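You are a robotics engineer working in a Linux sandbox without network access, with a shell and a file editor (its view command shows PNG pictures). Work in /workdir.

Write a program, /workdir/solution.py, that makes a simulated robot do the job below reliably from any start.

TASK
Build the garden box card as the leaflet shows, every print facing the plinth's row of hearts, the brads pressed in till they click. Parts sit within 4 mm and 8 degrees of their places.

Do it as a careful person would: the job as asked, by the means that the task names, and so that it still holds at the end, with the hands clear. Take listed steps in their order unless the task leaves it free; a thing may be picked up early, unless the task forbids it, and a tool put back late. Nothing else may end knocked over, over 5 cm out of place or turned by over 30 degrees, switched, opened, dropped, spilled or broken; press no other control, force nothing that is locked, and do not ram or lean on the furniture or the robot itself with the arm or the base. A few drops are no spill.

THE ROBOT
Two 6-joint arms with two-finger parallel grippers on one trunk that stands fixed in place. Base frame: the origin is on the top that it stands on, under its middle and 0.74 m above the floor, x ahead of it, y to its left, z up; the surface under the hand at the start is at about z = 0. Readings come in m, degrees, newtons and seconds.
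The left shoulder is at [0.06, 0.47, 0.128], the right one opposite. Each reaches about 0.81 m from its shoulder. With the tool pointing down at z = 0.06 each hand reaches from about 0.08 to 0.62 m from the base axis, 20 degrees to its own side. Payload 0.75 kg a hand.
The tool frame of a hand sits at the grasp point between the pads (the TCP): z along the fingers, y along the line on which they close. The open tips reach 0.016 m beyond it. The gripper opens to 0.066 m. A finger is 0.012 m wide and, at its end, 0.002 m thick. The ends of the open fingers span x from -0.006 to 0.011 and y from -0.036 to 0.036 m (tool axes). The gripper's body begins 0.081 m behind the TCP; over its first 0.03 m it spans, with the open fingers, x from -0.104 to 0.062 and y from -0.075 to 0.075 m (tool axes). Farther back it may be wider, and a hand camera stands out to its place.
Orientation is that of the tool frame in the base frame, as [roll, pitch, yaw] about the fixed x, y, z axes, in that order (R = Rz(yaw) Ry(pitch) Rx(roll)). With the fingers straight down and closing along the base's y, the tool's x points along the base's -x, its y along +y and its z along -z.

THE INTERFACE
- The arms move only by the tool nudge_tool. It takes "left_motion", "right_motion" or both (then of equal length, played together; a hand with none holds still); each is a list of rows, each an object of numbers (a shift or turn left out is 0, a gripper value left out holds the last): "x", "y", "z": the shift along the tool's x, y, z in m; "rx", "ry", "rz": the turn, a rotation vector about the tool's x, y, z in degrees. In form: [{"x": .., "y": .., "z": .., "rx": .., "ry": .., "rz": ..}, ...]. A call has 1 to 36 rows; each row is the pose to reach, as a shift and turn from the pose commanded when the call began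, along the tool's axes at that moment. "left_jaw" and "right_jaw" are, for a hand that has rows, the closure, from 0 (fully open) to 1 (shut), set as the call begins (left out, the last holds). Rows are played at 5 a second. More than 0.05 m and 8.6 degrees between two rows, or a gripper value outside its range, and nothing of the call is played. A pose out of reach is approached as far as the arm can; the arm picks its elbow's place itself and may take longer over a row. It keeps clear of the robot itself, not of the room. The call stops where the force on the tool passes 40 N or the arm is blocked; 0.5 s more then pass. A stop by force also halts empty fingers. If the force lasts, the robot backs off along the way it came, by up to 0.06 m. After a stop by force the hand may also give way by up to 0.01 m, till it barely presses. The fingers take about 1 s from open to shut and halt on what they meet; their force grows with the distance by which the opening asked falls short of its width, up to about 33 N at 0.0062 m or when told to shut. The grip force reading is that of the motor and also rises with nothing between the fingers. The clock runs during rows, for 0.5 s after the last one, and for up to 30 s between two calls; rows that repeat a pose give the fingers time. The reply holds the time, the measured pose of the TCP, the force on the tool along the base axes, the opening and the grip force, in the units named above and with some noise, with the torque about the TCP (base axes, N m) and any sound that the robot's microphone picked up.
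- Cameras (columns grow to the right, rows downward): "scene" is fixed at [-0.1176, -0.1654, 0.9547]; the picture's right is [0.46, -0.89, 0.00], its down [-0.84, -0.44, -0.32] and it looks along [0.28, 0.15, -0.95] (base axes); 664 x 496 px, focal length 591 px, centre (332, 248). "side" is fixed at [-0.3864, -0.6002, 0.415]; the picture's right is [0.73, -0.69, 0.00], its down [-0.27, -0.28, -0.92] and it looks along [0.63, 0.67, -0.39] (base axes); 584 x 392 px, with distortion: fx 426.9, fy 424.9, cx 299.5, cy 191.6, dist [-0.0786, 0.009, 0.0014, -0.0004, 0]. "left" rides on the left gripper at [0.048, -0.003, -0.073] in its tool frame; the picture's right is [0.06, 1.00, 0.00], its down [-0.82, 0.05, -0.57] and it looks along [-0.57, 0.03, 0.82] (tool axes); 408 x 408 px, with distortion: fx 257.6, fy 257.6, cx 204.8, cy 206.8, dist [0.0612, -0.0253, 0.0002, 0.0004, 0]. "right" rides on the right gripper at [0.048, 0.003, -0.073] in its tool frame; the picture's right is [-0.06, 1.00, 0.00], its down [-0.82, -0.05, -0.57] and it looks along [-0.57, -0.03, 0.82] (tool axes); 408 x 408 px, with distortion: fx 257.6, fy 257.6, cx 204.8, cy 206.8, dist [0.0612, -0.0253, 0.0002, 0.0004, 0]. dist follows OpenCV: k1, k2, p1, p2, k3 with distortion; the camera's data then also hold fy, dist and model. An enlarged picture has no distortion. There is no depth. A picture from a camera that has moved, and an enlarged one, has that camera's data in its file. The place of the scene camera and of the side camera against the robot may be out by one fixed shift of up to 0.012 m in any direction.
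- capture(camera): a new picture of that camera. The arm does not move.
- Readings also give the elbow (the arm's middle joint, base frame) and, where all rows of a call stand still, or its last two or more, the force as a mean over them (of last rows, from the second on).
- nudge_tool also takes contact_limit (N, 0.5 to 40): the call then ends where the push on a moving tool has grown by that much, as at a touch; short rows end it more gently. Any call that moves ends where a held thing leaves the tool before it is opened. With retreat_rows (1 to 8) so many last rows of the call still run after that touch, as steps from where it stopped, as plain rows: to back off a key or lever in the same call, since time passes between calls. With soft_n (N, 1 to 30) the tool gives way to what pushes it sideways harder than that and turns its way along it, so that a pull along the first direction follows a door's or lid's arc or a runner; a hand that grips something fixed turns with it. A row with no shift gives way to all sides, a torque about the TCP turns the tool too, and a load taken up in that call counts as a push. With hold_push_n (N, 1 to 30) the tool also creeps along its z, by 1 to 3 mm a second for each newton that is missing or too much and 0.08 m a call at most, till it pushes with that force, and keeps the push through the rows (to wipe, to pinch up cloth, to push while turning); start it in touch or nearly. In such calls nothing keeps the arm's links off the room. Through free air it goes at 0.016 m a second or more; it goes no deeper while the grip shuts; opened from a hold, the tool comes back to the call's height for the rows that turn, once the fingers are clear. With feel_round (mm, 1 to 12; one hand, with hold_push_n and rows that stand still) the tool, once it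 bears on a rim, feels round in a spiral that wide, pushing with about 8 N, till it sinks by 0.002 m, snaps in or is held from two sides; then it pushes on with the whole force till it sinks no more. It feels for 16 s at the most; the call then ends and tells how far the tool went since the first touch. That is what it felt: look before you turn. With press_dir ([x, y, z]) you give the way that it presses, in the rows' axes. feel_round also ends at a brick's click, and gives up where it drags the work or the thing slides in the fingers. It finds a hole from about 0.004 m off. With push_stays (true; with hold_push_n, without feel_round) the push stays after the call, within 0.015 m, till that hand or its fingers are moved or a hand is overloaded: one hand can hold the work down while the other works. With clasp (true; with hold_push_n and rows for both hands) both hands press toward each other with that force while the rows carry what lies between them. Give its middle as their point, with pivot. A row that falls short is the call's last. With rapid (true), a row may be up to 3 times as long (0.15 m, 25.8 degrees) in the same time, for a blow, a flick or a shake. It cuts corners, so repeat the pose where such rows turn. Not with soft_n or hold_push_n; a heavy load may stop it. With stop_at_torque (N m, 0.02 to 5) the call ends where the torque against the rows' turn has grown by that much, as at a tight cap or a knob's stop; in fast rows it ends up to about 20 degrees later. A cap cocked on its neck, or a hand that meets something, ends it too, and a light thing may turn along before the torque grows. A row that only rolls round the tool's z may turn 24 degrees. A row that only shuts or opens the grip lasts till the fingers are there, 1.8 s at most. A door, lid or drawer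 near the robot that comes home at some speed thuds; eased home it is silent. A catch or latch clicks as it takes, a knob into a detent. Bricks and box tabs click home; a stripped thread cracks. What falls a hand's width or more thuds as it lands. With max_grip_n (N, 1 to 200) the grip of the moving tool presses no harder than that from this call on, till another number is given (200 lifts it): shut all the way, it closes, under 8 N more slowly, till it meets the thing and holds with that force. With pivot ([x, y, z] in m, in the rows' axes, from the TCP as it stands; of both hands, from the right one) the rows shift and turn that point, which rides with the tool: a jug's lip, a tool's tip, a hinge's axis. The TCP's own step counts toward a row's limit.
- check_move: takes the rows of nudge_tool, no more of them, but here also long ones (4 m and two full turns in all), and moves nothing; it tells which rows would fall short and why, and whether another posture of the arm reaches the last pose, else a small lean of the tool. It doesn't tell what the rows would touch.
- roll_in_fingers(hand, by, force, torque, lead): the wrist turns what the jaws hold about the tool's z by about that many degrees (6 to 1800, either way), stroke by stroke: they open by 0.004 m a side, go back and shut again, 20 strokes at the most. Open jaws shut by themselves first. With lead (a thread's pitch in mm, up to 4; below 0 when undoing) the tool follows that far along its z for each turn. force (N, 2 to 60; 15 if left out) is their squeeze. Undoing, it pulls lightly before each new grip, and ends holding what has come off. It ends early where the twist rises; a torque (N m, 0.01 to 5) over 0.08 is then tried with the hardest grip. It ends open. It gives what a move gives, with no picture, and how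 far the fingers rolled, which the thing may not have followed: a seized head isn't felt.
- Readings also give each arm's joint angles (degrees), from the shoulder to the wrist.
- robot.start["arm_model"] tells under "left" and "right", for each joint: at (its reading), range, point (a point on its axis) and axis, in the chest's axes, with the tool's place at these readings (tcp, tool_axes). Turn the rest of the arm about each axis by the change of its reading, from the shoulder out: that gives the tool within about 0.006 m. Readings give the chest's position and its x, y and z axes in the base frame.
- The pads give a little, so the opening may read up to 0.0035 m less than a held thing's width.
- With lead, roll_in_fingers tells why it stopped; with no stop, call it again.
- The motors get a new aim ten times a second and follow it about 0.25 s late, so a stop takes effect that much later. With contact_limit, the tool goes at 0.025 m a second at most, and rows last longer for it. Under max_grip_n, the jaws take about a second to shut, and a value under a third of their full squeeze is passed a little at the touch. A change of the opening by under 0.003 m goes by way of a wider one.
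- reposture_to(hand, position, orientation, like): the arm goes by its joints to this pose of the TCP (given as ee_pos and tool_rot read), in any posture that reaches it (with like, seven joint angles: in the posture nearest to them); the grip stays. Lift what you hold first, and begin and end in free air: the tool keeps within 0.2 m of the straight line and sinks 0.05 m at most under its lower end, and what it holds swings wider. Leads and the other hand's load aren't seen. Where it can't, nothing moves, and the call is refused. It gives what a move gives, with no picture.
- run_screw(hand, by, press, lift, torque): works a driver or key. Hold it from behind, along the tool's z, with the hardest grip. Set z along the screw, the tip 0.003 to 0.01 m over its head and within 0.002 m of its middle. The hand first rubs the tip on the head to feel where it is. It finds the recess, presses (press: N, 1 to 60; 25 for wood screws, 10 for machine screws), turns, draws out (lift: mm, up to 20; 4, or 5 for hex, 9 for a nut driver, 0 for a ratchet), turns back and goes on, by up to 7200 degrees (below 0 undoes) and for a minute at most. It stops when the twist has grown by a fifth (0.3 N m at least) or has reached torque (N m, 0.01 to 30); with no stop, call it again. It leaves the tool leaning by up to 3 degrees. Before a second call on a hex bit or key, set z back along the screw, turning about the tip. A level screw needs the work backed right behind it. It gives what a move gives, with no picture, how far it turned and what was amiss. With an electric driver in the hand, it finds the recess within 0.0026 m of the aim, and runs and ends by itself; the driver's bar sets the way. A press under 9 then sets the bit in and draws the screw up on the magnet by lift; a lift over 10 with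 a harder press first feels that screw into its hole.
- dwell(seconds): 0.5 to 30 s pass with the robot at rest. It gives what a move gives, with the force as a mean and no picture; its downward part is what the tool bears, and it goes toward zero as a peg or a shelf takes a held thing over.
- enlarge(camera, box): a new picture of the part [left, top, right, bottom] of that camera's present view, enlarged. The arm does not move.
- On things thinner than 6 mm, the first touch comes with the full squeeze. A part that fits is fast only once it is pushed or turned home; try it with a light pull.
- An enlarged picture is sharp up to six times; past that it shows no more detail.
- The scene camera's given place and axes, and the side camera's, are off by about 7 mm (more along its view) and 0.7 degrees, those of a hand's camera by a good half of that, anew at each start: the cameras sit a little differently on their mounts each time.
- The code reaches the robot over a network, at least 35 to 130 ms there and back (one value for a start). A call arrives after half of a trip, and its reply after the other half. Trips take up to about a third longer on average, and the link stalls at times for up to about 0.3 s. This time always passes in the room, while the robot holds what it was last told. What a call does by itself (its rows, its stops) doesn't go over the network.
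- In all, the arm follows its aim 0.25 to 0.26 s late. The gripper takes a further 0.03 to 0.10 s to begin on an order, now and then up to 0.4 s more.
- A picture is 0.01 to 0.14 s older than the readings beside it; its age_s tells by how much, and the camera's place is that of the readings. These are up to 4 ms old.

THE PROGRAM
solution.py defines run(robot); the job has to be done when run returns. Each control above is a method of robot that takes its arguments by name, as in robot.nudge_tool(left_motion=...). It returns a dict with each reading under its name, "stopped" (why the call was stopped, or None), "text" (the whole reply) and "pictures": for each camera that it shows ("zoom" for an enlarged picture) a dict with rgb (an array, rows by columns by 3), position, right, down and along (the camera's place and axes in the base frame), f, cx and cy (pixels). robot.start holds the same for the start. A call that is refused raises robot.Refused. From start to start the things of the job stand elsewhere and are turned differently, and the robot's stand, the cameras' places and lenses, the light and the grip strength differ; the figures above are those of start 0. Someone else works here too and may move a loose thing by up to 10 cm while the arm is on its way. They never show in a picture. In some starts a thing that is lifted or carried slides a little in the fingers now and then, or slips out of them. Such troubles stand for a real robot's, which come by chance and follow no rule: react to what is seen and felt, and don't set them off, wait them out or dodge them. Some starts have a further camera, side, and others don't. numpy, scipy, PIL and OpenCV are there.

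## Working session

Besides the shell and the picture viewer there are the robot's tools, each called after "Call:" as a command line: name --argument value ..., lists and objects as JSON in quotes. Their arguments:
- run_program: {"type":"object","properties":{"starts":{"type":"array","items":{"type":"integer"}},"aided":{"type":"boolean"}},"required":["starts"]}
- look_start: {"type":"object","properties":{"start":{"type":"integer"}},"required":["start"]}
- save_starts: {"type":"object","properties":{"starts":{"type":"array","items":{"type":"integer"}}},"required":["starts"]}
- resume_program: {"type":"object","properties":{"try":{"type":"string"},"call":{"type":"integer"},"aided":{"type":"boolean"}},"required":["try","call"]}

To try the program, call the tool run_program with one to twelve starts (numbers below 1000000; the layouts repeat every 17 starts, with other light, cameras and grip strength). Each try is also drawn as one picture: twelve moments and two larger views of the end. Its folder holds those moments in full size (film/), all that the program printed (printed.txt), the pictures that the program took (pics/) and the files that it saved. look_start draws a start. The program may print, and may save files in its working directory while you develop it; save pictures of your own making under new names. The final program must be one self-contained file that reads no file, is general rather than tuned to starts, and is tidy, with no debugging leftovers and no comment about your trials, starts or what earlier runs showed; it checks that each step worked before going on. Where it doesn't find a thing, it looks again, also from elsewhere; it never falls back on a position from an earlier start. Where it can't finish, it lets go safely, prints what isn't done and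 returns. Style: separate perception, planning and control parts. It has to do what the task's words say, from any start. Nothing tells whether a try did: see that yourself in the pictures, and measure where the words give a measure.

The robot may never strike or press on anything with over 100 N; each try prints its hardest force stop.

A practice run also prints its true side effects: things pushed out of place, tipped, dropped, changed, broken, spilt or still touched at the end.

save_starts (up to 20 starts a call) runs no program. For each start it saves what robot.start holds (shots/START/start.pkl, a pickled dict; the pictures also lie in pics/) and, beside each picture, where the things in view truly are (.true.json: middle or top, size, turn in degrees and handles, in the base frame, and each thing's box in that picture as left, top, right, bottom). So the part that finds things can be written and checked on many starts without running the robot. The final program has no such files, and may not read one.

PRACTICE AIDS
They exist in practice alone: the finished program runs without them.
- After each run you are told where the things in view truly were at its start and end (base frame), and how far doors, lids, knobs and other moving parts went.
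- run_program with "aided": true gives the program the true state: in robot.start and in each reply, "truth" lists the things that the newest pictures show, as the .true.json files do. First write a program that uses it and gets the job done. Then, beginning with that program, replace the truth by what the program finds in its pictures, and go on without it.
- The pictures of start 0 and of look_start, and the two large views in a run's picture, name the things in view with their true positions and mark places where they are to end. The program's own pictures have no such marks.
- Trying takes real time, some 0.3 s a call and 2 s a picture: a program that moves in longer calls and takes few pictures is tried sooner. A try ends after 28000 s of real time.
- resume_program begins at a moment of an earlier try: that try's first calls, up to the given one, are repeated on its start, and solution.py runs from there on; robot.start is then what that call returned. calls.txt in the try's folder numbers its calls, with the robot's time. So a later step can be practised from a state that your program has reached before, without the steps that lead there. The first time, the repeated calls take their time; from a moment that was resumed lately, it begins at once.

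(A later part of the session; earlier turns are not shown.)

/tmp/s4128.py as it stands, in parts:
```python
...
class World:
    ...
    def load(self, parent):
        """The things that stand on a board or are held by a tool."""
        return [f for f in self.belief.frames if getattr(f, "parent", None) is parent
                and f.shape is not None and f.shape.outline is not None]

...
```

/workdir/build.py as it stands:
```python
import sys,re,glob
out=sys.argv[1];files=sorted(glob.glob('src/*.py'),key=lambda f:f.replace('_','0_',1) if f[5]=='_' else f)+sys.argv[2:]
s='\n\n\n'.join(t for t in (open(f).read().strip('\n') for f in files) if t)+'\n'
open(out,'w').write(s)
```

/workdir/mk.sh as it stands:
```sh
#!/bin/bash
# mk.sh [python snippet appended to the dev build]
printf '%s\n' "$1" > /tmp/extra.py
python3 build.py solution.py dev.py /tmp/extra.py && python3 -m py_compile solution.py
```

```bash
cd /workdir && cat src/d2_brads.py src/f2_grips.py src/f3_brads.py; cat runs/015_start0/log.txt | tail -30
```

```text
def pink_blobs(picture):
    """The patches of a picture that have the colour of a brad's head, as convex masks with their middles."""
    reddish, bluish = (picture.log[..., k] - picture.log[..., 1] for k in (0, 2))
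    pink = ((reddish + bluish > 0.3) & (bluish > -0.08)).astype(np.uint8)
    labels = cv2.connectedComponents(cv2.morphologyEx(pink, cv2.MORPH_OPEN, np.ones((3, 3), np.uint8)))[1]
    blobs = []
    for label in np.flatnonzero(np.bincount(labels.ravel()) > 25)[1:]:
        patch = labels == label
        if 0.2 < np.median(reddish[patch]) < 0.74 and 0.05 < np.median(bluish[patch]) < 0.33:
            mask = filled(np.argwhere(patch)[:, ::-1], patch.shape)
            blobs.append((mask, np.argwhere(mask).mean(0)[::-1]))
    return blobs


def filled(pixels, size):
    hull = cv2.convexHull(np.round(pixels * 8).astype(np.int32))
    return cv2.fillConvexPoly(np.zeros(size, np.uint8), hull, 1, shift=3) > 0


def brad_spots(world, picture):
    """The places in a picture where something of a brad's colour and size lies loose, the likeliest first."""
    eye, spots = picture.camera.pose()[:3, 3], []
    screens = [(thing, thing.pose()) for thing in (world.leaflet, *world.cards.values())]
    taken = [brad.pose()[:3, 3] for brad in world.brads if brad.parent]
    for mask, middle in pink_blobs(picture):
        place = picture.on_level(middle, BOARD_TOP + 9 * MM)[0]
        place = picture.on_level(middle, world.level_at(place) + 11 * MM)[0]
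        size = 2 * np.sqrt(mask.sum() / np.pi) * norm(place - eye) / picture.focal
        known = any(Edges.behind(thing, pose, eye, place[None], False)[0] for thing, pose in screens) \
            or any(norm(np.cross(unit(place - eye), other - eye)) < 15 * MM for other in taken)
        if 11 * MM < size < 34 * MM and -0.1 < place[0] < 0.5 and abs(place[1]) < 0.47 and not known:
            spots.append((abs(size - 19 * MM), place))
    return [place for _, place in sorted(spots, key=lambda spot: spot[0])]


class BradSighting:
    """A brad in one close picture, with how well each way of resting explains its colours."""

    ATTITUDES = [(UPRIGHT, 0), (UPTURNED, 0)] + [(tilt, azimuth * DEG) for tilt in (LEANING, LYING)
                                                 for azimuth in range(0, 360, 10)]
    PIN_POINTS, HEAD_POINTS = (np.array([(radius * np.cos(angle), radius * np.sin(angle), z) for radius, z in rings
                                         for angle in np.arange(32) * np.pi / 16]) * MM
                               for rings in (BRAD_RINGS[1:4], BRAD_RINGS[4:7]))

    def __init__(self, picture, mask, middle, level):
        self.picture, self.pink, self.middle, self.level = picture, mask, middle, level
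        self.brass = picture.log[..., 0] - picture.log[..., 2]
        self.poses = [self.placed(*attitude) for attitude in self.ATTITUDES]
        self.scores = np.array([self.score(pose) for pose in self.poses])
        self.scores[0] += 0.02       # from above, a leaning brad can look just like an upright one

    def placed(self, tilt, azimuth):
        height = apply(brad_at_rest(0, 0, self.level, tilt, azimuth), 4.5 * MM * UP)[2]
        return brad_at_rest(*self.picture.on_level(self.middle, height)[0, :2], self.level, tilt, azimuth)

    def score(self, pose):
        head, pin = (filled(self.picture.project(apply(pose, points)), self.pink.shape)
                     for points in (self.HEAD_POINTS, self.PIN_POINTS))
        overlap = (head & self.pink).sum() / max((head | self.pink).sum(), 1)
        if apply(inv(pose), self.picture.camera.pose()[:3, 3])[2] > 0:
            pin &= ~head
        if pin.sum() < 0.01 * head.sum():
            return overlap
        around = (cv2.dilate(pin.astype(np.uint8), np.ones((11, 11), np.uint8)) > 0) & ~pin
        yellower = np.median(self.brass[pin]) - np.median(self.brass[around])
        return overlap + pin.sum() / head.sum() * np.clip(yellower / 0.2 - 1, -1, 1)


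def sight_brad(world, picture, spot):
    """The sighting of the pink thing nearest to a spot, if it has the shape of a brad."""
    blobs = [(norm(picture.on_level(middle, spot[2])[0] - spot), mask, middle) for mask, middle in pink_blobs(picture)
             if mask.sum() > 600]
    if blobs:
        distance, mask, middle = min(blobs, key=lambda blob: blob[0])
        sighting = BradSighting(picture, mask, middle, world.level_at(picture.on_level(middle, spot[2])[0]))
        if distance < 0.03 and sighting.scores.max() > 0.8:
            return sighting
    return None


def edge_points(things):
    return np.vstack([apply(thing.pose(), thing.shape.rows[:, :3]) for thing in things] + [-UP])


def finger_room(tool, gap, points):
    """The least distance between the fingers and the given points."""
    points = apply(inv(tool), points)
    back = (TIP - points[:, 2]) / MM
    near, far, _, outer = finger_section(gap, np.clip(back, 0, 86))
    x, y = points[:, 0] / MM, abs(points[:, 1]) / MM
    outside = np.c_[np.maximum(x - near, far - x), y - outer, -back]
    return (norm(np.maximum(outside, 0), axis=1) + np.minimum(outside.max(1), 0)).min() * MM


def card_grips(card):
    """Tool poses in a card's frame that pinch its upper edge, each with a cost."""
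    spots = [0] if card.tab < 20 else [0, -8, 8] if card.top(0) > 110 * MM else range(-56, 57, 8)
    for x in spots:
        if abs(x) * MM < card.outline[:, 0].max() - 7 * MM:
            top = card.top(x * MM)
            for depth, tilt, yaw in itertools.product((13, 9), (0, 10, 20, 30, 40, -10), (0, np.pi)):
                tips = shift(x * MM, 0, max(top - depth * MM, 7 * MM)) @ tool_axes(yaw, tilt * DEG)
                yield (x / 40) ** 2 + (tilt / 30) ** 2 + (13 - depth) / 4, turn(x=-90 * DEG) @ at_tips(tips)


def over_seat(seat_pose, height, lean, across=0.0):
    """A card above its seat, leaning forward about the lower edge of its tab."""
    return seat_pose @ shift(0, height - TAB_DEPTH, across) @ turn(x=lean) @ shift(y=TAB_DEPTH)


class CardPlan:
    """How one arm takes a card and seats it.

    The fingers are thicker than the gaps between the rows. A low card in front of tall ones is
    therefore leant forward and let go `early`, with its tab only part of the way in.
    """

    OPEN, RELEASED = 12 * MM, 6 * MM     # the fingers' opening round the card before and after
    ENDINGS = ((0, 0), (4 * MM, 2 * DEG), (6 * MM, 3.5 * DEG), (8 * MM, 5 * DEG))

    def __init__(self, planner, card):
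        world, plinth = planner.world, planner.world.plinth.pose()
        seats = [PLINTH_SEATS[card.name]]
        if card.name.endswith("wall"):
            seats.append(seats[0] @ turn(y=np.pi))
        left_behind, built = (edge_points(t for t in world.load(board) if t is not card)
                              for board in (card.parent, world.plinth))
        options = []
        for (cost, grip), seat_pose in itertools.product(card_grips(card.shape), seats):
            source, goal = card.pose() @ grip, plinth @ seat_pose @ grip
            try:
                postures = [planner.solve(pose) for pose in (source, raised(source, 0.03), goal, raised(goal, 0.04))]
            except Unreachable:
                continue
            cost += sum(map(planner.strain, postures)) / 4
            cost += max(0, 4 - finger_room(source, self.OPEN, left_behind) / MM) ** 2
            for early, lean in self.ENDINGS:
                room = finger_room(plinth @ over_seat(seat_pose, early, lean) @ grip, self.RELEASED, built)
                options.append((cost + early / MM + 3 * max(0, 2 - room / MM), grip, seat_pose, early, lean, postures))
        nearby = world.with_load(card.parent) + world.with_load(world.plinth)
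        obstacles = Obstacles(world, planner.hand, self.OPEN, nearby, alone=True)
        for _, self.grip, self.seat, self.early, self.lean, postures in sorted(options, key=lambda option: option[0]):
            if min(map(obstacles.clearance, postures)) > 5 * MM:
                return
        raise Unreachable("no grip on the " + card.name + " suits both its place and its seat")


def floor_gap(pose, world, discs):
    """How far the plinth at the given pose is from the other things on the table."""
    rim = apply(pose, np.pad(np.r_[world.plinth.shape.outline, along_outline(world.plinth.shape.outline, 0.01)[0]], ((0, 0), (0, 1))))
    gaps = [norm(rim[:, :2], axis=1).min() - 0.052, -apply(inv(world.easel.pose()), rim)[:, 1].max() - 3 * MM]
    for frame, points in [(rack, rim) for rack in world.racks.values()] + [(None, discs)] * (len(discs) > 0):
        shape = (frame or world.plinth).shape
        outside = abs(apply(inv(frame.pose() if frame else pose), points)[:, :2]) - shape.outline.max(0)
        distance = (norm(np.maximum(outside, 0), axis=1) + np.minimum(outside.max(1), 0)).min()
        gaps.append(distance - (0 if frame else 12 * MM))
    return min(gaps)


def plinth_slide(world):
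    """Poses that slide the plinth to the work place, turning it where there is most room; and that room."""
    goal, discs = WORK_PLACE, np.reshape(world.spots, (-1, 3))
    start = flat(*world.plinth.pose()[:2, 3], BOARD_TOP, heading(world.plinth.pose()))
    swing = wrap(heading(goal) - heading(start))
    allowance = max(0.0, 6 * MM - floor_gap(start, world, discs))
    best = (-np.inf, 0.0, [])
    for x, y in itertools.product(np.arange(0.15, 0.221, 0.01), np.arange(0.0, 0.091, 0.01)):
        turning = [flat(x, y, BOARD_TOP, heading(start) + swing * part) for part in np.linspace(0, 1, 19)]
        room = min([floor_gap(between(start, turning[0], 0.5), world, discs) + allowance]
                   + [floor_gap(pose, world, discs) for pose in turning + [between(turning[-1], goal, 0.5), goal]])
        way = norm(start[:2, 3] - (x, y)) + norm(goal[:2, 3] - (x, y))
        best = max(best, (min(room, 12 * MM) - 0.03 * way, room, turning[::3] + [goal]), key=lambda item: item[0])
    return best[2], best[1]
def roof_grip(planner):
    """The tool's pose in the roof's frame for holding it across its middle."""
    world, options = planner.world, []
    source, goal = world.roof.pose(), world.plinth.pose() @ ROOF_ON_WALLS
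    obstacles = Obstacles(world, planner.hand, MAX_GAP, [world.roof], alone=True)
    for tilt, yaw in itertools.product(np.radians([0, 10, 20, 30]), (0, np.pi)):
        depth = min(6.5 * MM, source[2, 3] - world.level_at(source[:3, 3]) - (0.5 + 5 * np.sin(tilt)) * MM)
        grip = shift(z=-depth) @ at_tips(tool_axes(yaw, tilt))
        try:
            postures = [planner.solve(raised(pose @ grip, height)) for pose in (source, goal) for height in (0, 0.04)]
        except Unreachable:
            continue
        if depth > 1.5 * MM and min(obstacles.clearance(angles, 5 * MM) for angles in postures) > 3 * MM:
            options.append((sum(map(planner.strain, postures)) / 4 + (tilt / (30 * DEG)) ** 2, grip))
    if not options:
        raise Unreachable("no grip on the roof suits both its place and its seat")
    return min(options, key=lambda option: option[0])[1]


def over_walls(world, end, heights, aside=0.0):
    """The roof's pose with one slot over its wall's tab, and its two ends at these heights above home."""
    tabs = np.array([apply(world.cards[name].value, (0, 114 * MM, 0)) for name in WALLS])
    span = tabs[1] - tabs[0]
    axes = turn(z=np.arctan2(span[1], span[0])) @ turn(y=(heights[0] - heights[1]) / np.ptp(ROOF_SLOTS))
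    place = shift(tabs[end, 0] + aside, tabs[end, 1], heights[end]) @ ROOF_ON_WALLS
    return world.plinth.pose() @ place @ axes @ shift(*-ROOF_SLOTS[end])


def brad_grip(angle):
    """The tool's pose in a brad's frame, leaning from its axis by `angle` degrees about the closing line.

    The fingertips stay above the head's underside, and above the table however the brad rests.
    """
    beyond, height = (np.interp(abs(angle), (0, 30, 45, 60, 90, 135, 180), values) * MM
                      for values in ((0, 1.5, 2, 2.5, 4.5, 2, 0), (1.8, 3.9, 4.8, 5.5, 4, 4.5, 7)))
    return shift(-np.sign(angle) * beyond, 0, height) @ at_tips(tool_axes(0, angle * DEG))


def cheapest(options, further):
    """The best of (cost, option) pairs once `further(option)` is added, which is asked only where it can matter."""
    best = np.inf, None
    for cost, option in sorted(options, key=lambda pair: pair[0]):
        if cost + 0.5 > best[0]:
            break
        best = min(best, (cost + further(option), option), key=lambda pair: pair[0])
    return best


class BradPlan:
    """Which arm takes a loose brad, with what grip, and where it brings it.

    `seat` is the brad's pose in the roof. If no grip suits both the way it rests and one of the
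    holes, `seat` is None, and the brad is first set down at `rest`, where it is easier to take.
    """

    OPEN, RELEASED = 31 * MM, 25 * MM
    STEEPEST = 55        # degrees between hand and brad with which it can still be put into the roof

    def __init__(self, planners, brad, holes):
        self.world, self.holes, self.seats = planners[0].world, holes, {}
        self.obstacles = {planner: Obstacles(self.world, planner.hand, self.OPEN, [brad], alone=True)
                          for planner in planners}
        self.seat = self.rest = None
        pick = self.direct(brad.pose())[1]
        if pick:
            self.seat = self.best_seat(*pick[:2])[1]
        else:
            pick, self.rest = self.indirect(brad.pose())
        planner, self.angle, self.source = pick
        self.side, self.grip = planner.hand.side, brad_grip(self.angle)

    def cost(self, planner, angle, pose):
        """How awkward it is to come down on a brad at this pose with that grip."""
        try:
            postures = [planner.solve(raised(pose @ brad_grip(angle), height)) for height in (0, 0.035)]
        except Unreachable:
            return np.inf
        room = min(self.obstacles[planner].clearance(angles, 6 * MM) for angles in postures) / MM
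        return np.inf if room < 3 else np.mean([planner.strain(angles) for angles in postures]) + max(0, 7 - room) / 2

    @staticmethod
    def turned(pose):
        """The brad's pose, turned about its axis so that its y is level, with its lean in degrees."""
        axis = pose[:3, 2]
        yaws = np.arange(24) * 15 * DEG if abs(axis[2]) > 0.95 else np.arctan2(axis[1], axis[0]) + np.array([0, np.pi])
        for yaw in yaws:
            lean = np.arctan2(axis[0] * np.cos(yaw) + axis[1] * np.sin(yaw), axis[2])
            yield flat(*pose[:3, 3], yaw) @ turn(y=lean), 5 * round(lean / DEG / 5)

    def picks(self, pose):
        """The ways of taking a brad, as (planner, grip angle, the brad's pose for that grip) with a cost."""
        return [((tilt / 40) ** 2, (planner, (tilt - lean + 180) % 360 - 180, source)) for planner, (source, lean), tilt
                in itertools.product(self.obstacles, self.turned(pose), (-45, -35, -20, -10, 0, 10, 20, 35, 45))]

    def best_seat(self, planner, angle):
        if (planner, angle) not in self.seats:
            seats = [(0, flat(x, 0, 0, spin * DEG)) for x in self.holes for spin in range(0, 360, 20)]
            self.seats[planner, angle] = cheapest(
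                seats, lambda seat: self.cost(planner, angle, self.world.roof.pose() @ seat))
        return self.seats[planner, angle]

    def direct(self, pose):
        def further(pick):
            cost = self.cost(*pick)
            return cost if cost == np.inf else cost + self.best_seat(*pick[:2])[0]

        return cheapest([(cost + (pick[1] / 35) ** 2, pick) for cost, pick in self.picks(pose)
                         if self.holes and abs(pick[1]) <= self.STEEPEST], further)

    def indirect(self, pose):
        rated = sorted(((cost + self.cost(*pick), pick) for cost, pick in self.picks(pose)), key=lambda pair: -pair[0])
        picks = {pick[:2]: (cost, pick) for cost, pick in rated if cost < np.inf}.values()
        options = []
        for (x, y, level), (penalty, lean), yaw, (cost, pick) in itertools.product(
                self.free_places(), ((0, 0), (0.5, 44), (0.5, -44), (3, 90), (3, -90), (4, 100), (4, -100)),
                np.arange(12) * 30 * DEG, picks):
            tilt = (pick[1] + lean + 180) % 360 - 180
            if abs(tilt) <= 46:
                way = norm(pose[:2, 3] - (x, y))
                options.append((cost + penalty + (tilt / 40) ** 2 + 2 * way, (pick, (x, y, level, lean * DEG, yaw))))

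        def further(option):
            pick, rest = option[0], brad_at_rest(*option[1])
            cost = self.cost(*pick[:2], rest)
            onward = cost < np.inf and self.holes and abs(rest[2, 2]) < 0.95
            return cost + min(self.direct(rest)[0] / 2, 4) if onward else cost

        best = cheapest(options, further)[1]
        if best is None:
            raise Unreachable("a brad lies where it cannot be taken")
        return best[0], brad_at_rest(*best[1])

    def free_places(self):
        """Level places away from the plinth that have room for a brad, as x, y and height."""
        world = self.world
        around = 24 * MM * np.array([(1, 1, 0), (1, -1, 0), (-1, 1, 0), (-1, -1, 0)])
        for place in block(np.arange(0.05, 0.36, 0.05), np.arange(-0.36, 0.3, 0.045), [0]):
            levels = [world.level_at(corner) for corner in place + around]
            props = abs(apply(inv(world.racks["right"].pose() @ ROOF_ON_RACK), place)[:2]) < (0.07, 0.05)
            if np.ptp(levels) < 2 * MM and norm(place[:2] - WORK_PLACE[:2, 3]) > WORK_RADIUS + 0.02 and not props.all() \
                    and all(norm(place[:2] - spot[:2]) > 0.045 for spot in world.spots):
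                yield place[0], place[1], levels[0]
 435 == probe sim 0 real 0
 446   settle right 6 [1.3 0.3 1.6] -> [-0.3 -1.3 -0.1]
 454   settle right 6 [0.4 -0.8 -0.3] -> [-1.0 0.3 0.8]
 462   settle right 6 [1.3 0.1 1.2] -> [-0.3 0.2 -1.5]
 462 Traceback (most recent call last):
  File "solution.py", line 2305, in run
    try: step(); status(B)
         ~~~~^^
  File "solution.py", line 2326, in probe
    arm.travel(arm.plan.solve(raised(P,.03)))
               ~~~~~~~~~~~~~~^^^^^^^^^^^^^^^
  File "solution.py", line 1128, in solve
    angles = hand.kinematics.inverse(pose @ inv(hand.tool.value), near) - hand.joints.value
             ~~~~~~~~~~~~~~~~~~~~~~~^^^^^^^^^^^^^^^^^^^^^^^^^^^^^^^^^^^
  File "solution.py", line 1019, in inverse
    raise Unreachable("out of reach")
<run_path>.Unreachable: out of reach
```

```bash
cd /workdir && cat src/e_kin.py src/f_plan.py; cat /tmp/extra.py
```

```text
# ======================================================================================
# Planning
# ======================================================================================

WORK_PLACE = flat(0.185, 0.06, BOARD_TOP, -90 * DEG)      # where both arms reach every slot of the plinth
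WORK_RADIUS = 0.135                                       # nearer to it, the built card bars the way to a brad


class Kinematics:
    """One arm: base turn, shoulder, elbow and a wrist of three joints."""

    MOVING = [0, 1, 3, 4, 5, 6]      # of the seven joints in the readings

    def __init__(self, start, side):
        model = start["arm_model"][side]
        chest = np.array(start["chest position"]) * UP
        self.home = np.radians(model["at"])[self.MOVING]
        self.limits = np.radians(model["range"])[self.MOVING]
        self.points = np.array(model["point"])[self.MOVING] + chest
        self.axes = unit(np.array(model["axis"])[self.MOVING])
        self.tool = rigid(Rotation.from_matrix(np.transpose(model["tool_axes"])).as_matrix(), model["tcp"] + chest)

    def forward(self, angles):
        """The tool's pose, and the direction of each joint's axis with a point on it."""
        pose, axes, points = np.eye(4), np.empty((6, 3)), np.empty((6, 3))
        for k, (axis, point, angle) in enumerate(zip(self.axes, self.points, angles - self.home)):
            axes[k], points[k] = pose[:3, :3] @ axis, pose[:3, :3] @ point + pose[:3, 3]
            swing = rotation(axis * angle)
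            pose = pose @ rigid(swing, point - swing @ point)
        return pose @ self.tool, axes, points

    def refine(self, goal, angles, trust=1e-3):
        """One least-squares step toward the goal; `trust` weighs staying at the given angles."""
        pose, axes, points = self.forward(angles)
        slopes = np.c_[8 * np.cross(axes, pose[:3, 3] - points), axes].T
        error = np.r_[8 * (goal[:3, 3] - pose[:3, 3]), rotation_vector(goal[:3, :3] @ pose[:3, :3].T)]
        return angles + np.linalg.solve(slopes.T @ slopes + trust ** 2 * np.eye(6), slopes.T @ error)

    def inverse(self, goal, near):
        """Joint angles for a tool pose, elbow up and with the wrist flipped as in `near`."""
        axes, (shoulder, elbow, wrist) = self.axes, self.points[[1, 2, 4]]
        motion = goal @ inv(self.tool)
        target, upper, fore = apply(motion, wrist) - shoulder, elbow - shoulder, wrist - elbow
        cosine = (target @ target - upper @ upper - fore @ fore) / (2 * norm(upper) * norm(fore))
        if abs(cosine) > 0.97:
            raise Unreachable("out of reach")
        change = np.zeros(6)
        change[0] = angle_about(axes[0], wrist - shoulder, target)
        change[2] = np.arccos(cosine) - angle_about(axes[2], upper, fore)
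        swing = rotation(axes[0] * change[0])
        change[1] = angle_about(axes[1], upper + rotation(axes[2] * change[2]) @ fore, swing.T @ target)
        rest = (swing @ rotation(axes[1] * (change[1] + change[2]))).T @ motion[:3, :3]
        pointing, options = rest @ axes[5], []
        for flip in (1, -1):
            change[4] = flip * np.arccos(np.clip(axes[3] @ pointing, -1, 1)) - angle_about(axes[4], axes[3], axes[5])
            pitch = rotation(axes[4] * change[4])
            change[3] = angle_about(axes[3], pitch @ axes[5], pointing)
            change[5] = angle_about(axes[5], axes[4], (rotation(axes[3] * change[3]) @ pitch).T @ rest @ axes[4])
            options.append(wrap(self.home + change))
        return self.refine(goal, min(options, key=lambda angles: abs(angles[3] - near[3])))


def hull_points(corners, spacing=12 * MM):
    """Points along all short connections of a convex piece's corners."""
    points = [corners]
    for a, b in itertools.combinations(corners, 2):
        if np.isclose(a, b, atol=11 * MM).sum() >= 2 or abs(a[2] - b[2]) > 40 * MM > 2 * norm((a - b)[:2]) - 25 * MM:
            points.append(np.linspace(a, b, int(norm(b - a) / spacing) + 2)[1:-1])
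    return np.vstack(points)


def tool_axes(yaw, tilt=0.0):
    """A tool that points down with its camera side toward `yaw`, and leans that way by `tilt`."""
    return turn(z=yaw) @ turn(x=np.pi) @ turn(y=-tilt)


def at_tips(pose):
    """The tool pose that puts the middle of the fingertips at the given pose."""
    return pose @ shift(x=-3 * MM, z=-TIP)


class Obstacles:
    """Boxes that one arm has to keep away from, and the points of that arm that are tested."""

    def __init__(self, world, hand, gap=None, ignore=(), other_angles=None, alone=False):
        self.hand = hand
        other = next(h for h in world.hands.values() if h is not hand)
        own_load = world.load(hand.tool)
        other_pose = raised(other.pose(other_angles), 10 if alone else 0)
        boxes = [(np.eye(4), (-1, -1, -1), (1, 1, 0)),                          # table
                 (shift(z=0.08) @ turn(y=-16 * DEG), (-0.2, -0.024, 0), (0.022, 0.024, 0.6)),     # leaning post
                 (np.eye(4), (-0.4, -0.1, 0.48), (-0.02, 0.1, 0.8)),            # the head on it
                 (np.eye(4), (-0.036, -0.036, 0), (0.036, 0.036, 0.1))]
        for yaw in (0, 30 * DEG, 60 * DEG):                                     # its foot and the arms' feet
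            boxes.append((turn(z=yaw), (-0.05, -0.014, 0), (0.05, 0.014, 0.04)))
            boxes.append((turn(z=yaw), (-0.014, -0.05, 0), (0.014, 0.05, 0.04)))
        for h in (hand, other):
            x, y, _ = h.kinematics.points[1]
            for yaw in (0, 45 * DEG):
                boxes.append((flat(x, y, 0, yaw), (-0.1, -0.04, 0), (0.1, 0.04, 0.02)))
                boxes.append((flat(x, y, 0, yaw), (-0.04, -0.1, 0), (0.04, 0.1, 0.02)))
            boxes.append((shift(x, y), (-0.06, -0.06, 0), (0.06, 0.06, 0.16)))
            boxes.append((shift(0.37, 0.57 * h.sign), (-0.125, -0.125, 0), (0.125, 0.125, 0.06)))    # a tray
        boxes += [(shift(*spot), np.full(3, -11 * MM), np.full(3, 11 * MM)) for spot in world.spots]
        for thing in world.belief.frames:
            shape = getattr(thing, "shape", None)
            if shape is not None and shape.outline is not None and thing not in own_load and thing not in ignore:
                boxes.append((other_pose @ thing.value if thing.parent is other.tool else thing.pose(), *shape.bounds()))
        boxes += [(other_pose, piece.min(0), piece.max(0)) for piece in hand_hulls(other.gap)]
        into = np.array([inv(pose) for pose, _, _ in boxes])
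        low, high = (np.array([box[k] for box in boxes], float) for k in (1, 2))
        self.turns, self.shifts = into[:, :3, :3].transpose(0, 2, 1), (into[:, :3, 3] - (low + high) / 2)[:, None]
        self.halves = ((high - low) / 2)[:, None]
        self.other_links = self.links(other, other.angles if other_angles is None else other_angles)[1] + 10 * alone
        self.points = np.vstack([hull_points(piece) for piece in hand_hulls(hand.gap if gap is None else gap)]
                                + [apply(thing.value, thing.shape.rows[::4, :3]) for thing in own_load])

    @staticmethod
    def links(hand, angles):
        pose, _, joints = hand.kinematics.forward(angles + hand.joints.value)
        return pose, np.linspace(joints[2], joints[4], 7)

    def distances(self, points):
        outside = abs(points @ self.turns + self.shifts) - self.halves
        return (norm(np.maximum(outside, 0), axis=2) + np.minimum(outside.max(2), 0)).min(0)

    def clearance(self, angles, tips=0.0):
        """The least free distance round the arm; the fingertips may come nearer by `tips`."""
        pose, links = self.links(self.hand, angles)
        points = apply(pose, self.points)
        gaps = self.distances(np.r_[points, links])
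        gaps[:len(points)] += tips * (self.points[:, 2] > -10 * MM)
        to_other = norm(np.r_[points[::4], links][:, None] - self.other_links, axis=2).min(1)
        return min(gaps[:len(points)].min(), gaps[len(points):].min() - 0.04,
                   to_other[:-len(links)].min() - 0.045, to_other[-len(links):].min() - 0.09)


class Planner:
    """Postures, straight paths and free routes of one arm."""

    def __init__(self, world, hand):
        self.world, self.hand = world, hand
        self.random = np.random.default_rng(0)

    def allowed(self, angles):
        """Within the joint limits, clear of the wrist's dead point, and with the elbow over the bench."""
        limits = self.hand.kinematics.limits
        elbow = self.hand.kinematics.forward(angles)[2][2]
        return (angles > limits[:, 0] + 4 * DEG).all() and (angles < limits[:, 1] - 4 * DEG).all() \
            and angles[2] < 152 * DEG and angles[4] > 12 * DEG and abs(elbow[1]) < 0.61

    def solve(self, pose, near=None):
        hand = self.hand
        near = np.zeros(6) if near is None else near
        angles = hand.kinematics.inverse(pose @ inv(hand.tool.value), near) - hand.joints.value
        if not self.allowed(angles):
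            raise Unreachable("no allowed posture")
        return angles

    def strain(self, angles):
        """How awkward a posture is: nearly stretched, tightly folded, or close to a wrist limit."""
        degrees = np.degrees(angles)
        return (max(0, 65 - degrees[2]) / 12) ** 2 + (max(0, degrees[2] - 135) / 8) ** 2 \
            + (max(0, 30 - degrees[4]) / 10) ** 2 + (max(0, degrees[4] - 105) / 10) ** 2 \
            + (max(0, abs(degrees[3]) - 70) / 30) ** 2 + (max(0, abs(degrees[5]) - 130) / 25) ** 2

    def line(self, poses, step, start=None):
        """Postures along straight lines through the poses, at most `step` apart."""
        path = [self.hand.angles if start is None else start]
        here = self.hand.pose(path[0])
        for goal in poses:
            move = pose_twist(inv(here) @ goal)
            count = int(max(norm(move[:3]) / step, norm(move[3:]) / min(6 * DEG, 15 * step))) + 1
            for k in range(count):
                path.append(self.solve(between(here, goal, (k + 1) / count), path[-1]))
                if abs(path[-1] - path[-2]).max() > 45 * DEG:
                    raise Unreachable("the wrist would have to swing round")
            here = goal
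        return path[1:]

    def spaced(self, a, b):
        ends = [self.hand.pose(angles) for angles in (a, b)]
        count = int(max(norm(ends[0][:3, 3] - ends[1][:3, 3]) / 0.028, abs(b - a).max() / (6 * DEG))) + 1
        return list(np.linspace(a, b, count + 1)[1:])

    def ways_out(self, angles):
        """Postures a little above and behind the given one."""
        pose, found = self.hand.pose(angles), []
        for option in (raised(pose, 0.04), raised(pose, 0.09), pose @ shift(z=-0.05), pose @ shift(z=-0.1),
                       shift(y=-0.06 * self.hand.sign, z=0.04) @ pose, shift(y=0.06 * self.hand.sign, z=0.04) @ pose):
            try:
                found.append(self.solve(option, angles))
            except Unreachable:
                pass
        return found

    def clear_above(self, pose, gap, least):
        """The lowest pose straight above the given one from which the hand can travel freely."""
        obstacles, found = Obstacles(self.world, self.hand, gap, alone=True), raised(pose, least)
        for height in np.arange(least, 0.13, 0.01):
            try:
                clearance = obstacles.clearance(self.solve(raised(pose, height)))
            except Unreachable:
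                break
            found = raised(pose, height)
            if clearance > 12 * MM:
                break
        return found

    def route(self, goal, gap, margin=14 * MM):
        """Postures that lead from the present one to the goal without touching anything."""
        start = self.hand.angles
        obstacles = Obstacles(self.world, self.hand, gap)
        ends = [(angles, min(margin, obstacles.clearance(angles) - 1.5 * MM)) for angles in (start, goal)]
        if ends[1][1] < -1 * MM:
            raise Unreachable("something is in the way at the goal")

        def free(angles):
            needed = min([margin] + [least + 0.05 * norm(angles - end) for end, least in ends])
            return obstacles.clearance(angles) >= needed and (self.allowed(angles) or norm(angles - start) < 0.5)

        nodes, known = [start, goal], {}
        for round_ in range(6):
            path = self.shortest(nodes, known, lambda a, b: all(free(q) for q in self.halved(a, b)))
            if path:
                return [angles for a, b in zip(path, path[1:]) for angles in self.spaced(a, b)]
            if round_ == 0:
                fresh = self.ways_out(start) + self.ways_out(goal)
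            else:
                fresh = [start + (goal - start) * self.random.random() + np.radians((0, -8, -8, 0, -8, 0))
                         + self.random.normal(size=6) * np.radians((12, 12, 14, 15, 22, 25)) for _ in range(25)]
            nodes += [angles for angles in fresh if free(angles)]
        raise Unreachable("no free route")

    def halved(self, a, b):
        """Postures between two others, the middle ones first."""
        count = 2 * len(self.spaced(a, b))
        return [a + (b - a) * k / count for k in sorted(range(1, count), key=lambda k: -(k & -k))]

    @staticmethod
    def shortest(nodes, known, connected):
        """The shortest way from the first node to the second; connections are tested only when needed."""
        weighed = np.array(nodes) * (1.5, 1.5, 1.2, 0.5, 0.7, 0.4)
        while True:
            lengths = norm(weighed[:, None] - weighed, axis=2) + 0.05
            for pair, is_open in known.items():
                if not is_open:
                    lengths[pair] = lengths[pair[::-1]] = 0
            previous = dijkstra(lengths, indices=0, return_predecessors=True)[1]
            if previous[1] < 0:
                return None
            order = [1]
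            while order[0] != 0:
                order.insert(0, previous[order[0]])
            for pair in zip(order, order[1:]):
                if pair not in known:
                    known[pair] = connected(nodes[pair[0]], nodes[pair[1]])
                if not known[pair]:
                    break
            else:
                return [nodes[k] for k in order]

    def viewing_pose(self, target, azimuth, elevation, distance, roll=0.0, off_axis=18 * DEG):
        """The tool pose that shows the target beyond the fingertips, from the given direction."""
        aim = tool_axes(azimuth, 90 * DEG - elevation) @ turn(z=roll)
        axes = aim @ turn(y=off_axis)
        return rigid(axes[:3, :3], target - distance * aim[:3, 2] - axes[:3, :3] @ self.hand.camera.value[:3, 3])

    def views(self, target, azimuth, elevation, distance, other_postures=()):
        """Postures that show the target and leave room for the other arm, the best ones first."""
        scenes = [Obstacles(self.world, self.hand, MAX_GAP, other_angles=angles) for angles in (None, *other_postures)]
        options = []
        for turned, lifted, farther, roll in itertools.product((0, -15, 15, -30, 30), (0, 10, -8, 22), (0, -35, 45),
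                                                               (0, 45, -45, 90, -90)):
            try:
                angles = self.solve(self.viewing_pose(target, azimuth + turned * DEG, elevation + lifted * DEG,
                                                      distance + farther * MM, roll * DEG))
            except Unreachable:
                continue
            cost = (turned / 15) ** 2 + (lifted / 10) ** 2 + (farther / 40) ** 2 + abs(roll) / 60
            options.append((cost + 0.5 * self.strain(angles), (turned, lifted), angles))
        used = set()
        for _, direction, angles in sorted(options, key=lambda option: option[0]):
            if direction not in used and all(obstacles.clearance(angles) > 20 * MM for obstacles in scenes):
                used.add(direction)
                yield angles


RESUME=('/workdir/runs/013_start0','ck_right_wall.pkl','probe')
def STEPS(B):
    def probe():
        rng=np.random.default_rng(0)
        B.lookout.park()
        for side,poses in(('right',[shift(.19,.06,.17)@at_tips(tool_axes(-90*DEG,20*DEG)),shift(.16,.1,.16)@at_tips(tool_axes(0,0)),shift(.2,-.25,.08)@at_tips(tool_axes(0,0))]),('left',[shift(.19,.04,.17)@at_tips(tool_axes(180*DEG,0))])):
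            arm=B.arms[side]
            for P in poses:
                arm.travel(arm.plan.solve(raised(P,.03)))
                for k in range(3):
                    arm.move([raised(P,.008)],8*MM);G=shift(*rng.normal(size=3)*MM)@P
                    arm.move([raised(G,1*MM)],3*MM,hold=0);arm.settle(G,(.2,.2,.2),tries=6)
            B.lookout.park()
    yield 'probe',probe
```

```bash
cd /workdir && cat > t30.py <<'E'
import pickle,sys,numpy as np
np.set_printoptions(precision=2,suppress=True,linewidth=200)
f=open(sys.argv[1]+'/joints.pkl','rb'); R=[]
while True:
    try: R.append(pickle.load(f))
    except EOFError: break
D=np.degrees
a,b=int(sys.argv[2]),int(sys.argv[3])
for r in R:
    if a<=r['call']<=b:
        print(r['call'],r['side'][0],len(r['path']),r['hold'],'want',D(r['path'][-1]-r['q0']),'got',D(r['q']-r['q0']),'daim',D(r['aim']-r['a0']) if r['a0'] is not None else None,'aim-q',D(r['aim']-r['q']))
E
python3 t30.py runs/015_start0 436 470
```

```text
436 l 13 1 want [-25.59 -21.99   3.97   6.28  10.33  73.55] got [-25.32 -22.6    4.13   6.02  10.11  73.55] daim [-25.75 -22.02   5.1    6.29  10.12  73.95] aim-q [-0.41 -0.81 -0.15  0.3   0.39  0.21]
437 r 23 1 want [ -49.25  -17.31   -9.81   33.92   53.34 -137.47] got [ -49.34  -18.01   -9.88   34.23   53.4  -137.83] daim [ -49.32  -18.21  -10.33   34.02   53.54 -137.35] aim-q [-0.15 -0.59 -1.27  0.09  0.34 -0.35]
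438 r 12 1 want [ 30.75  47.11 -44.38  -0.85 -13.08  20.33] got [ 31.09  47.08 -43.72  -1.19 -13.4   20.44] daim [ 31.09  47.8  -44.39  -1.21 -13.46  20.64] aim-q [-0.15  0.13 -1.94  0.07  0.29 -0.15]
439 r 3 1 want [-0.35 -0.27  4.02  0.46 -4.04 -0.55] got [-0.5  -0.02  4.2   0.59 -4.26 -1.08] daim [-0.47 -1.1   5.36  0.66 -4.09 -0.88] aim-q [-0.12 -0.96 -0.78  0.15  0.46  0.06]
440 r 2 0 want [ 0.13 -0.29  1.08 -0.09 -1.    0.38] got [-0.02  0.02  0.43 -0.   -0.46  0.02] daim [ 0.19 -0.27  1.09 -0.23 -1.12  0.29] aim-q [ 0.09 -1.25 -0.13 -0.08 -0.19  0.33]
441 r 1 0 want [ 0.15 -0.3   0.84 -0.08 -0.73  0.34] got [ 0.01  0.    0.62  0.01 -0.39  0.03] daim [ 0.07 -0.19  0.56 -0.03 -0.38  0.16] aim-q [ 0.15 -1.43 -0.19 -0.13 -0.18  0.46]
442 r 1 0 want [ 0.15 -0.31  0.22 -0.09 -0.34  0.32] got [-0.01 -0.04  0.42  0.   -0.31  0.51] daim [ 0.05 -0.17  0.12 -0.03 -0.1   0.11] aim-q [ 0.21 -1.56 -0.48 -0.16  0.03  0.06]
443 r 1 0 want [ 0.16 -0.26 -0.19 -0.09 -0.03 -0.2 ] got [ 0.26 -0.02 -0.69 -0.39  0.01  0.09] daim [ 0.04 -0.13 -1.45 -0.03 -0.   -0.35] aim-q [-0.   -1.67 -1.24  0.21  0.02 -0.38]
444 r 1 0 want [-0.1  -0.25  0.5   0.3  -0.04 -0.29] got [-0.05 -0.1   0.9   0.2  -0.31 -0.19] daim [-0.25 -0.12  1.42  0.29 -0.   -0.14] aim-q [-0.21 -1.69 -0.72  0.3   0.32 -0.32]
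445 r 1 0 want [-0.06 -0.14 -0.4   0.11  0.27 -0.09] got [ 0.02 -0.1  -0.5   0.12  0.22 -0.04] daim [-0.02 -0.07 -1.11  0.05  0.36 -0.03] aim-q [-0.25 -1.66 -1.33  0.23  0.46 -0.32]
446 r 1 0 want [-0.07 -0.04  0.1  -0.02  0.05 -0.06] got [-0.11 -0.04  0.05  0.05  0.49 -0.16] daim [-0.02 -0.02  0.9  -0.2   0.04 -0.02] aim-q [-0.17 -1.64 -0.48 -0.02  0.01 -0.17]
447 r 1 1 want [ 0.06  0.03 -1.4  -0.12  0.98  0.27] got [-0.02  0.   -0.99  0.01  0.55 -0.01] daim [ 0.29  1.39 -2.28 -0.12  1.23  0.62] aim-q [ 0.14 -0.25 -1.76 -0.14  0.7   0.46]
448 r 2 0 want [ 0.04 -0.09  1.05 -0.07 -0.9   0.12] got [ 0.04 -0.14  1.34 -0.22 -1.02  0.49] daim [-0.05 -1.48  2.2   0.01 -1.46 -0.07] aim-q [ 0.05 -1.59 -0.91  0.09  0.25 -0.09]
449 r 1 0 want [ 0.    0.05 -0.1   0.15 -0.06 -0.39] got [-0.03 -0.03 -0.38  0.26  0.   -0.42] daim [-0.08  1.4  -0.88  0.3  -0.15 -0.56] aim-q [ 0.   -0.16 -1.41  0.13  0.1  -0.23]
450 r 1 0 want [ 0.03  0.08  0.28 -0.11 -0.07  0.03] got [-0.    0.05  0.72  0.05 -0.51  0.  ] daim [ 0.12  0.05  0.96 -0.26 -0.02  0.43] aim-q [ 0.12 -0.16 -1.16 -0.19  0.59  0.2 ]
451 r 1 0 want [ 0.03  0.03 -0.44 -0.16  0.44  0.03] got [ 0.02  0.05 -0.58 -0.05  0.26  0.05] daim [ 0.01  0.02 -0.9  -0.04  0.3   0.01] aim-q [ 0.12 -0.19 -1.49 -0.17  0.63  0.16]
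452 r 1 0 want [ 0.02 -0.02  0.14 -0.11  0.18 -0.02] got [ 0.01  0.03 -0.04 -0.14  0.61 -0.13] daim [-0.05 -1.07  0.68 -0.03  0.06 -0.36] aim-q [ 0.06 -1.3  -0.77 -0.06  0.08 -0.07]
453 r 1 0 want [ 0.01 -0.05  0.18  0.03 -0.43  0.11] got [ 0.06 -0.02  0.   -0.09 -0.51  0.49] daim [-0.04 -0.34  0.1   0.27 -0.28  0.36] aim-q [-0.04 -1.62 -0.67  0.29  0.31 -0.2 ]
454 r 1 0 want [-0.05 -0.03  0.17  0.12  0.08 -0.38] got [-0.03 -0.07  0.09  0.37  0.15 -0.62] daim [-0.19 -0.03  0.09  0.    0.16 -0.48] aim-q [-0.2  -1.58 -0.67 -0.07  0.33 -0.05]
455 r 1 1 want [ 0.01  0.15 -1.57 -0.31  1.45  0.44] got [-0.    0.04 -1.18 -0.17  1.    0.57] daim [ 0.23  1.55 -2.32 -0.36  1.5   0.6 ] aim-q [ 0.03 -0.08 -1.81 -0.26  0.83 -0.03]
456 r 3 0 want [-0.1   0.39  0.63 -0.06 -0.84 -0.4 ] got [-0.1   0.56  0.29 -0.41 -0.58 -0.21] daim [-0.33  0.35  1.63  0.08 -1.37 -0.6 ] aim-q [-0.19 -0.28 -0.47  0.23  0.05 -0.42]
457 r 1 0 want [-0.   -0.17  0.53  0.36 -0.44 -0.2 ] got [ 0.03 -0.02  0.47  0.3  -0.36 -0.35] daim [ 0.14 -1.51  0.4   0.19 -0.26 -0.08] aim-q [-0.09 -1.76 -0.54  0.13  0.14 -0.14]
458 r 1 0 want [-0.04 -0.14  0.06  0.06 -0.08  0.15] got [-0.03 -0.17  0.42 -0.02 -0.41 -0.02] daim [-0.14 -0.1   0.03  0.02 -0.02  0.36] aim-q [-0.2  -1.69 -0.93  0.17  0.53  0.23]
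459 r 1 0 want [-0.01  0.03 -0.36  0.08  0.32  0.17] got [-0.01  0.   -0.41 -0.    0.46  0.45] daim [ 0.11  1.39 -1.12  0.02  0.29  0.05] aim-q [-0.08 -0.3  -1.64  0.19  0.36 -0.17]
460 r 1 0 want [ 0.    0.02  0.05  0.08 -0.13 -0.28] got [ 0.01  0.   -0.09 -0.01  0.09 -0.24] daim [ 0.04 -0.03  0.96  0.02 -0.23 -0.38] aim-q [-0.05 -0.34 -0.6   0.22  0.04 -0.31]
461 r 1 0 want [-0.01  0.02  0.14  0.09 -0.22 -0.05] got [-0.01  0.02 -0.01 -0.    0.09 -0.1 ] daim [-0.06 -0.1   0.08  0.02 -0.05 -0.01] aim-q [-0.1  -0.46 -0.51  0.24 -0.1  -0.23]
462 r 1 0 want [-0.    0.    0.15  0.09 -0.31  0.05] got [ 0.02  0.01  0.44  0.14 -0.63  0.02] daim [ 0.03 -0.48  0.08  0.02 -0.07  0.32] aim-q [-0.09 -0.95 -0.87  0.12  0.46  0.07]
```

```bash
cd /workdir && grep -h "settle" runs/013_start0/log.txt | awk '{print $4}' | sort -n | uniq -c; grep -h settle runs/013_start0/log.txt | tail -22
./mk.sh "
def STEPS(B):
    def probe():
        rng=np.random.default_rng(0)
        B.lookout.park()
        for side,poses in(('right',[shift(.19,.06,.17)@at_tips(tool_axes(-90*DEG,20*DEG)),shift(.2,-.25,.14)@at_tips(tool_axes(0,0))]),('left',[shift(.19,.04,.15)@at_tips(tool_axes(180*DEG,0))])):
            arm=B.arms[side]
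            for P in poses:
                try: arm.travel(arm.plan.solve(raised(P,.03)))
                except Unreachable as e: say('unreach',e); continue
                for mode,(least,parts,hold) in enumerate((((.5,.6,.6,.8,.8,.8),(1,1,.5,0),1),((.5,.6,.6,.8,.8,.8),(1,1,0),1),((.5,.6,.6,.8,.8,.8),(1,1,.66,.33,0),0))):
                    G=shift(*rng.normal(size=3)*MM)@P
                    q=arm.plan.solve(G); d=arm.plan.solve(raised(G,6*MM))-q
                    d=np.sign(d)*np.maximum(abs(d),np.radians(least))
                    say('back',side,mode,np.degrees(d).round(2),mm(apply(arm.hand.pose(q+d),TIP*UP)-apply(G,TIP*UP)))
                    fix=np.zeros(6); s=-np.sign(d); up,down=arm.slack.lead(-s),arm.slack.lead(s)
                    for k in range(5):
                        arm.send([q+fix+d*p+(up if p==1 else down) for p in parts+(0,)*hold])
                        e=arm.hand.angles-q; say('   ',mm(arm.misfit(G,[TIP*UP],np.eye(3))),np.degrees(e).round(2)); fix-=e
                    arm.send([arm.aim]*3); say('   rest',mm(arm.misfit(G,[TIP*UP],np.eye(3))))
            B.lookout.park()
    yield 'probe',probe
"
```

```text
     14 0
     13 1
      4 2
      1 3
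      2 4
      2 5
      3 6
      1 7
      1 8
 236   settle right 2 [-1.4 3.8 -0.1 -1.4 3.8 -0.1] -> [0.1 0.5 0.1 0.1 0.5 0.1]
 251   settle right 1 [-0.3 2.2 0.2] -> [0.3 -0.2 0.6]
 252   settle right 0 [0.3 -0.9 -0.2] -> [0.3 -0.9 -0.2]
 270   settle right 6 [0.1 -4.1 0.9 0.1 -4.1 0.9] -> [1.0 0.1 0.5 1.0 0.1 0.4]
 285   settle right 1 [0.1 2.9 -1.2] -> [-1.0 0.7 -0.4]
 287   settle right 1 [-0.2 -0.2 0.6] -> [-0.7 0.7 0.1]
 301   settle right 2 [1.9 -2.6 0.7 1.9 -2.6 0.8] -> [0.1 -0.2 -0.1 0.1 -0.2 -0.1]
 316   settle right 1 [0.5 2.2 0.0] -> [0.3 -0.3 0.0]
 317   settle right 0 [-0.3 -0.6 -0.4] -> [-0.3 -0.6 -0.4]
 331   settle right 2 [-0.0 -3.3 0.7 -0.0 -3.3 0.7] -> [0.1 -1.1 0.2 0.1 -1.1 0.3]
 344   settle left 0 [0.5 1.8 0.7] -> [0.5 1.8 0.7]
 345   settle left 0 [0.6 0.1 -0.3] -> [0.6 0.1 -0.3]
 363   settle left 5 [-0.5 1.6 1.3 -0.5 1.3 1.3] -> [0.2 -0.2 0.4 0.2 -0.2 0.5]
 378   settle left 2 [1.1 2.5 1.1] -> [0.9 1.3 0.3]
 379   settle left 0 [-0.2 0.1 0.2] -> [-0.2 0.1 0.2]
 395   settle left 4 [-1.4 -0.4 0.7 -1.4 -1.0 0.9] -> [-0.4 0.3 0.5 -0.4 0.1 0.4]
 409   settle left 0 [0.0 1.2 -0.0] -> [0.0 1.2 -0.0]
 410   settle left 0 [-0.5 0.3 -0.1] -> [-0.5 0.3 -0.1]
 428   settle left 6 [-0.2 1.1 0.8 -0.2 1.4 0.7] -> [-0.1 0.3 0.4 -0.1 0.4 0.1]
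 442   settle left 1 [-0.5 2.4 -0.0] -> [0.2 -0.3 -0.0]
 443   settle left 0 [0.3 0.7 -0.0] -> [0.3 0.7 -0.0]
 460   settle left 5 [-0.1 -6.5 1.0 -0.1 -6.1 1.0] -> [0.1 -1.1 -0.0 0.1 -1.0 -0.1]
```

Call:
run_program --starts '[0]' --aided true

```text
start 0: the program ran to its end; ended at 115 s after 63 calls; force stops 0; side effects: none; picture: runs/016_start0/film.png
truly, at the start (base frame, m): slotted plinth middle [0.22, 0.023, 0.009], turned -174.0 degrees; sky panel middle [0.158, 0.27, 0.065], turned -92.0 degrees; tree cut-out middle [0.246, -0.258, 0.057], turned -87.0 degrees; cloud cut-out middle [0.249, -0.328, 0.058], turned -87.0 degrees; sun cut-out middle [0.242, -0.188, 0.062], turned -87.0 degrees; hill strip middle [0.117, 0.271, 0.038], turned -92.0 degrees; pink flower cut-out middle [0.193, -0.287, 0.041], turned -87.0 degrees; orange flower cut-out middle [0.196, -0.339, 0.044], turned -87.0 degrees; butterfly cut-out middle [0.191, -0.235, 0.047], turned -87.0 degrees; red flower cut-out middle [0.188, -0.183, 0.039], turned -87.0 degrees; meadow strip middle [0.075, 0.273, 0.028], turned -92.0 degrees; hello banner middle [0.033, 0.274, 0.022], turned -92.0 degrees; dotted side wall middle [0.201, 0.268, 0.071], turned -92.0 degrees; dotted side wall middle [0.243, 0.266, 0.071], turned -92.0 degrees; roof strip middle [0.106, -0.265, 0.03], turned -87.0 degrees; pink brad middle [0.049, 0.119, 0.009], turned -52.0 degrees
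truly, at the end (base frame, m): slotted plinth middle [0.22, 0.023, 0.009], turned -174.0 degrees; sky panel middle [0.158, 0.27, 0.065], turned -92.0 degrees; tree cut-out middle [0.246, -0.258, 0.057], turned -87.0 degrees; cloud cut-out middle [0.249, -0.328, 0.058], turned -87.0 degrees; sun cut-out middle [0.242, -0.188, 0.062], turned -87.0 degrees; hill strip middle [0.117, 0.271, 0.038], turned -92.0 degrees; pink flower cut-out middle [0.193, -0.287, 0.041], turned -87.0 degrees; orange flower cut-out middle [0.196, -0.339, 0.044], turned -87.0 degrees; butterfly cut-out middle [0.191, -0.235, 0.047], turned -87.0 degrees; red flower cut-out middle [0.188, -0.183, 0.039], turned -87.0 degrees; meadow strip middle [0.075, 0.273, 0.028], turned -92.0 degrees; hello banner middle [0.033, 0.274, 0.022], turned -92.0 degrees; dotted side wall middle [0.201, 0.268, 0.071], turned -92.0 degrees; dotted side wall middle [0.243, 0.266, 0.071], turned -92.0 degrees; roof strip middle [0.106, -0.265, 0.03], turned -87.0 degrees; pink brad middle [0.049, 0.119, 0.009], turned -52.0 degrees
end 63 115 116
```

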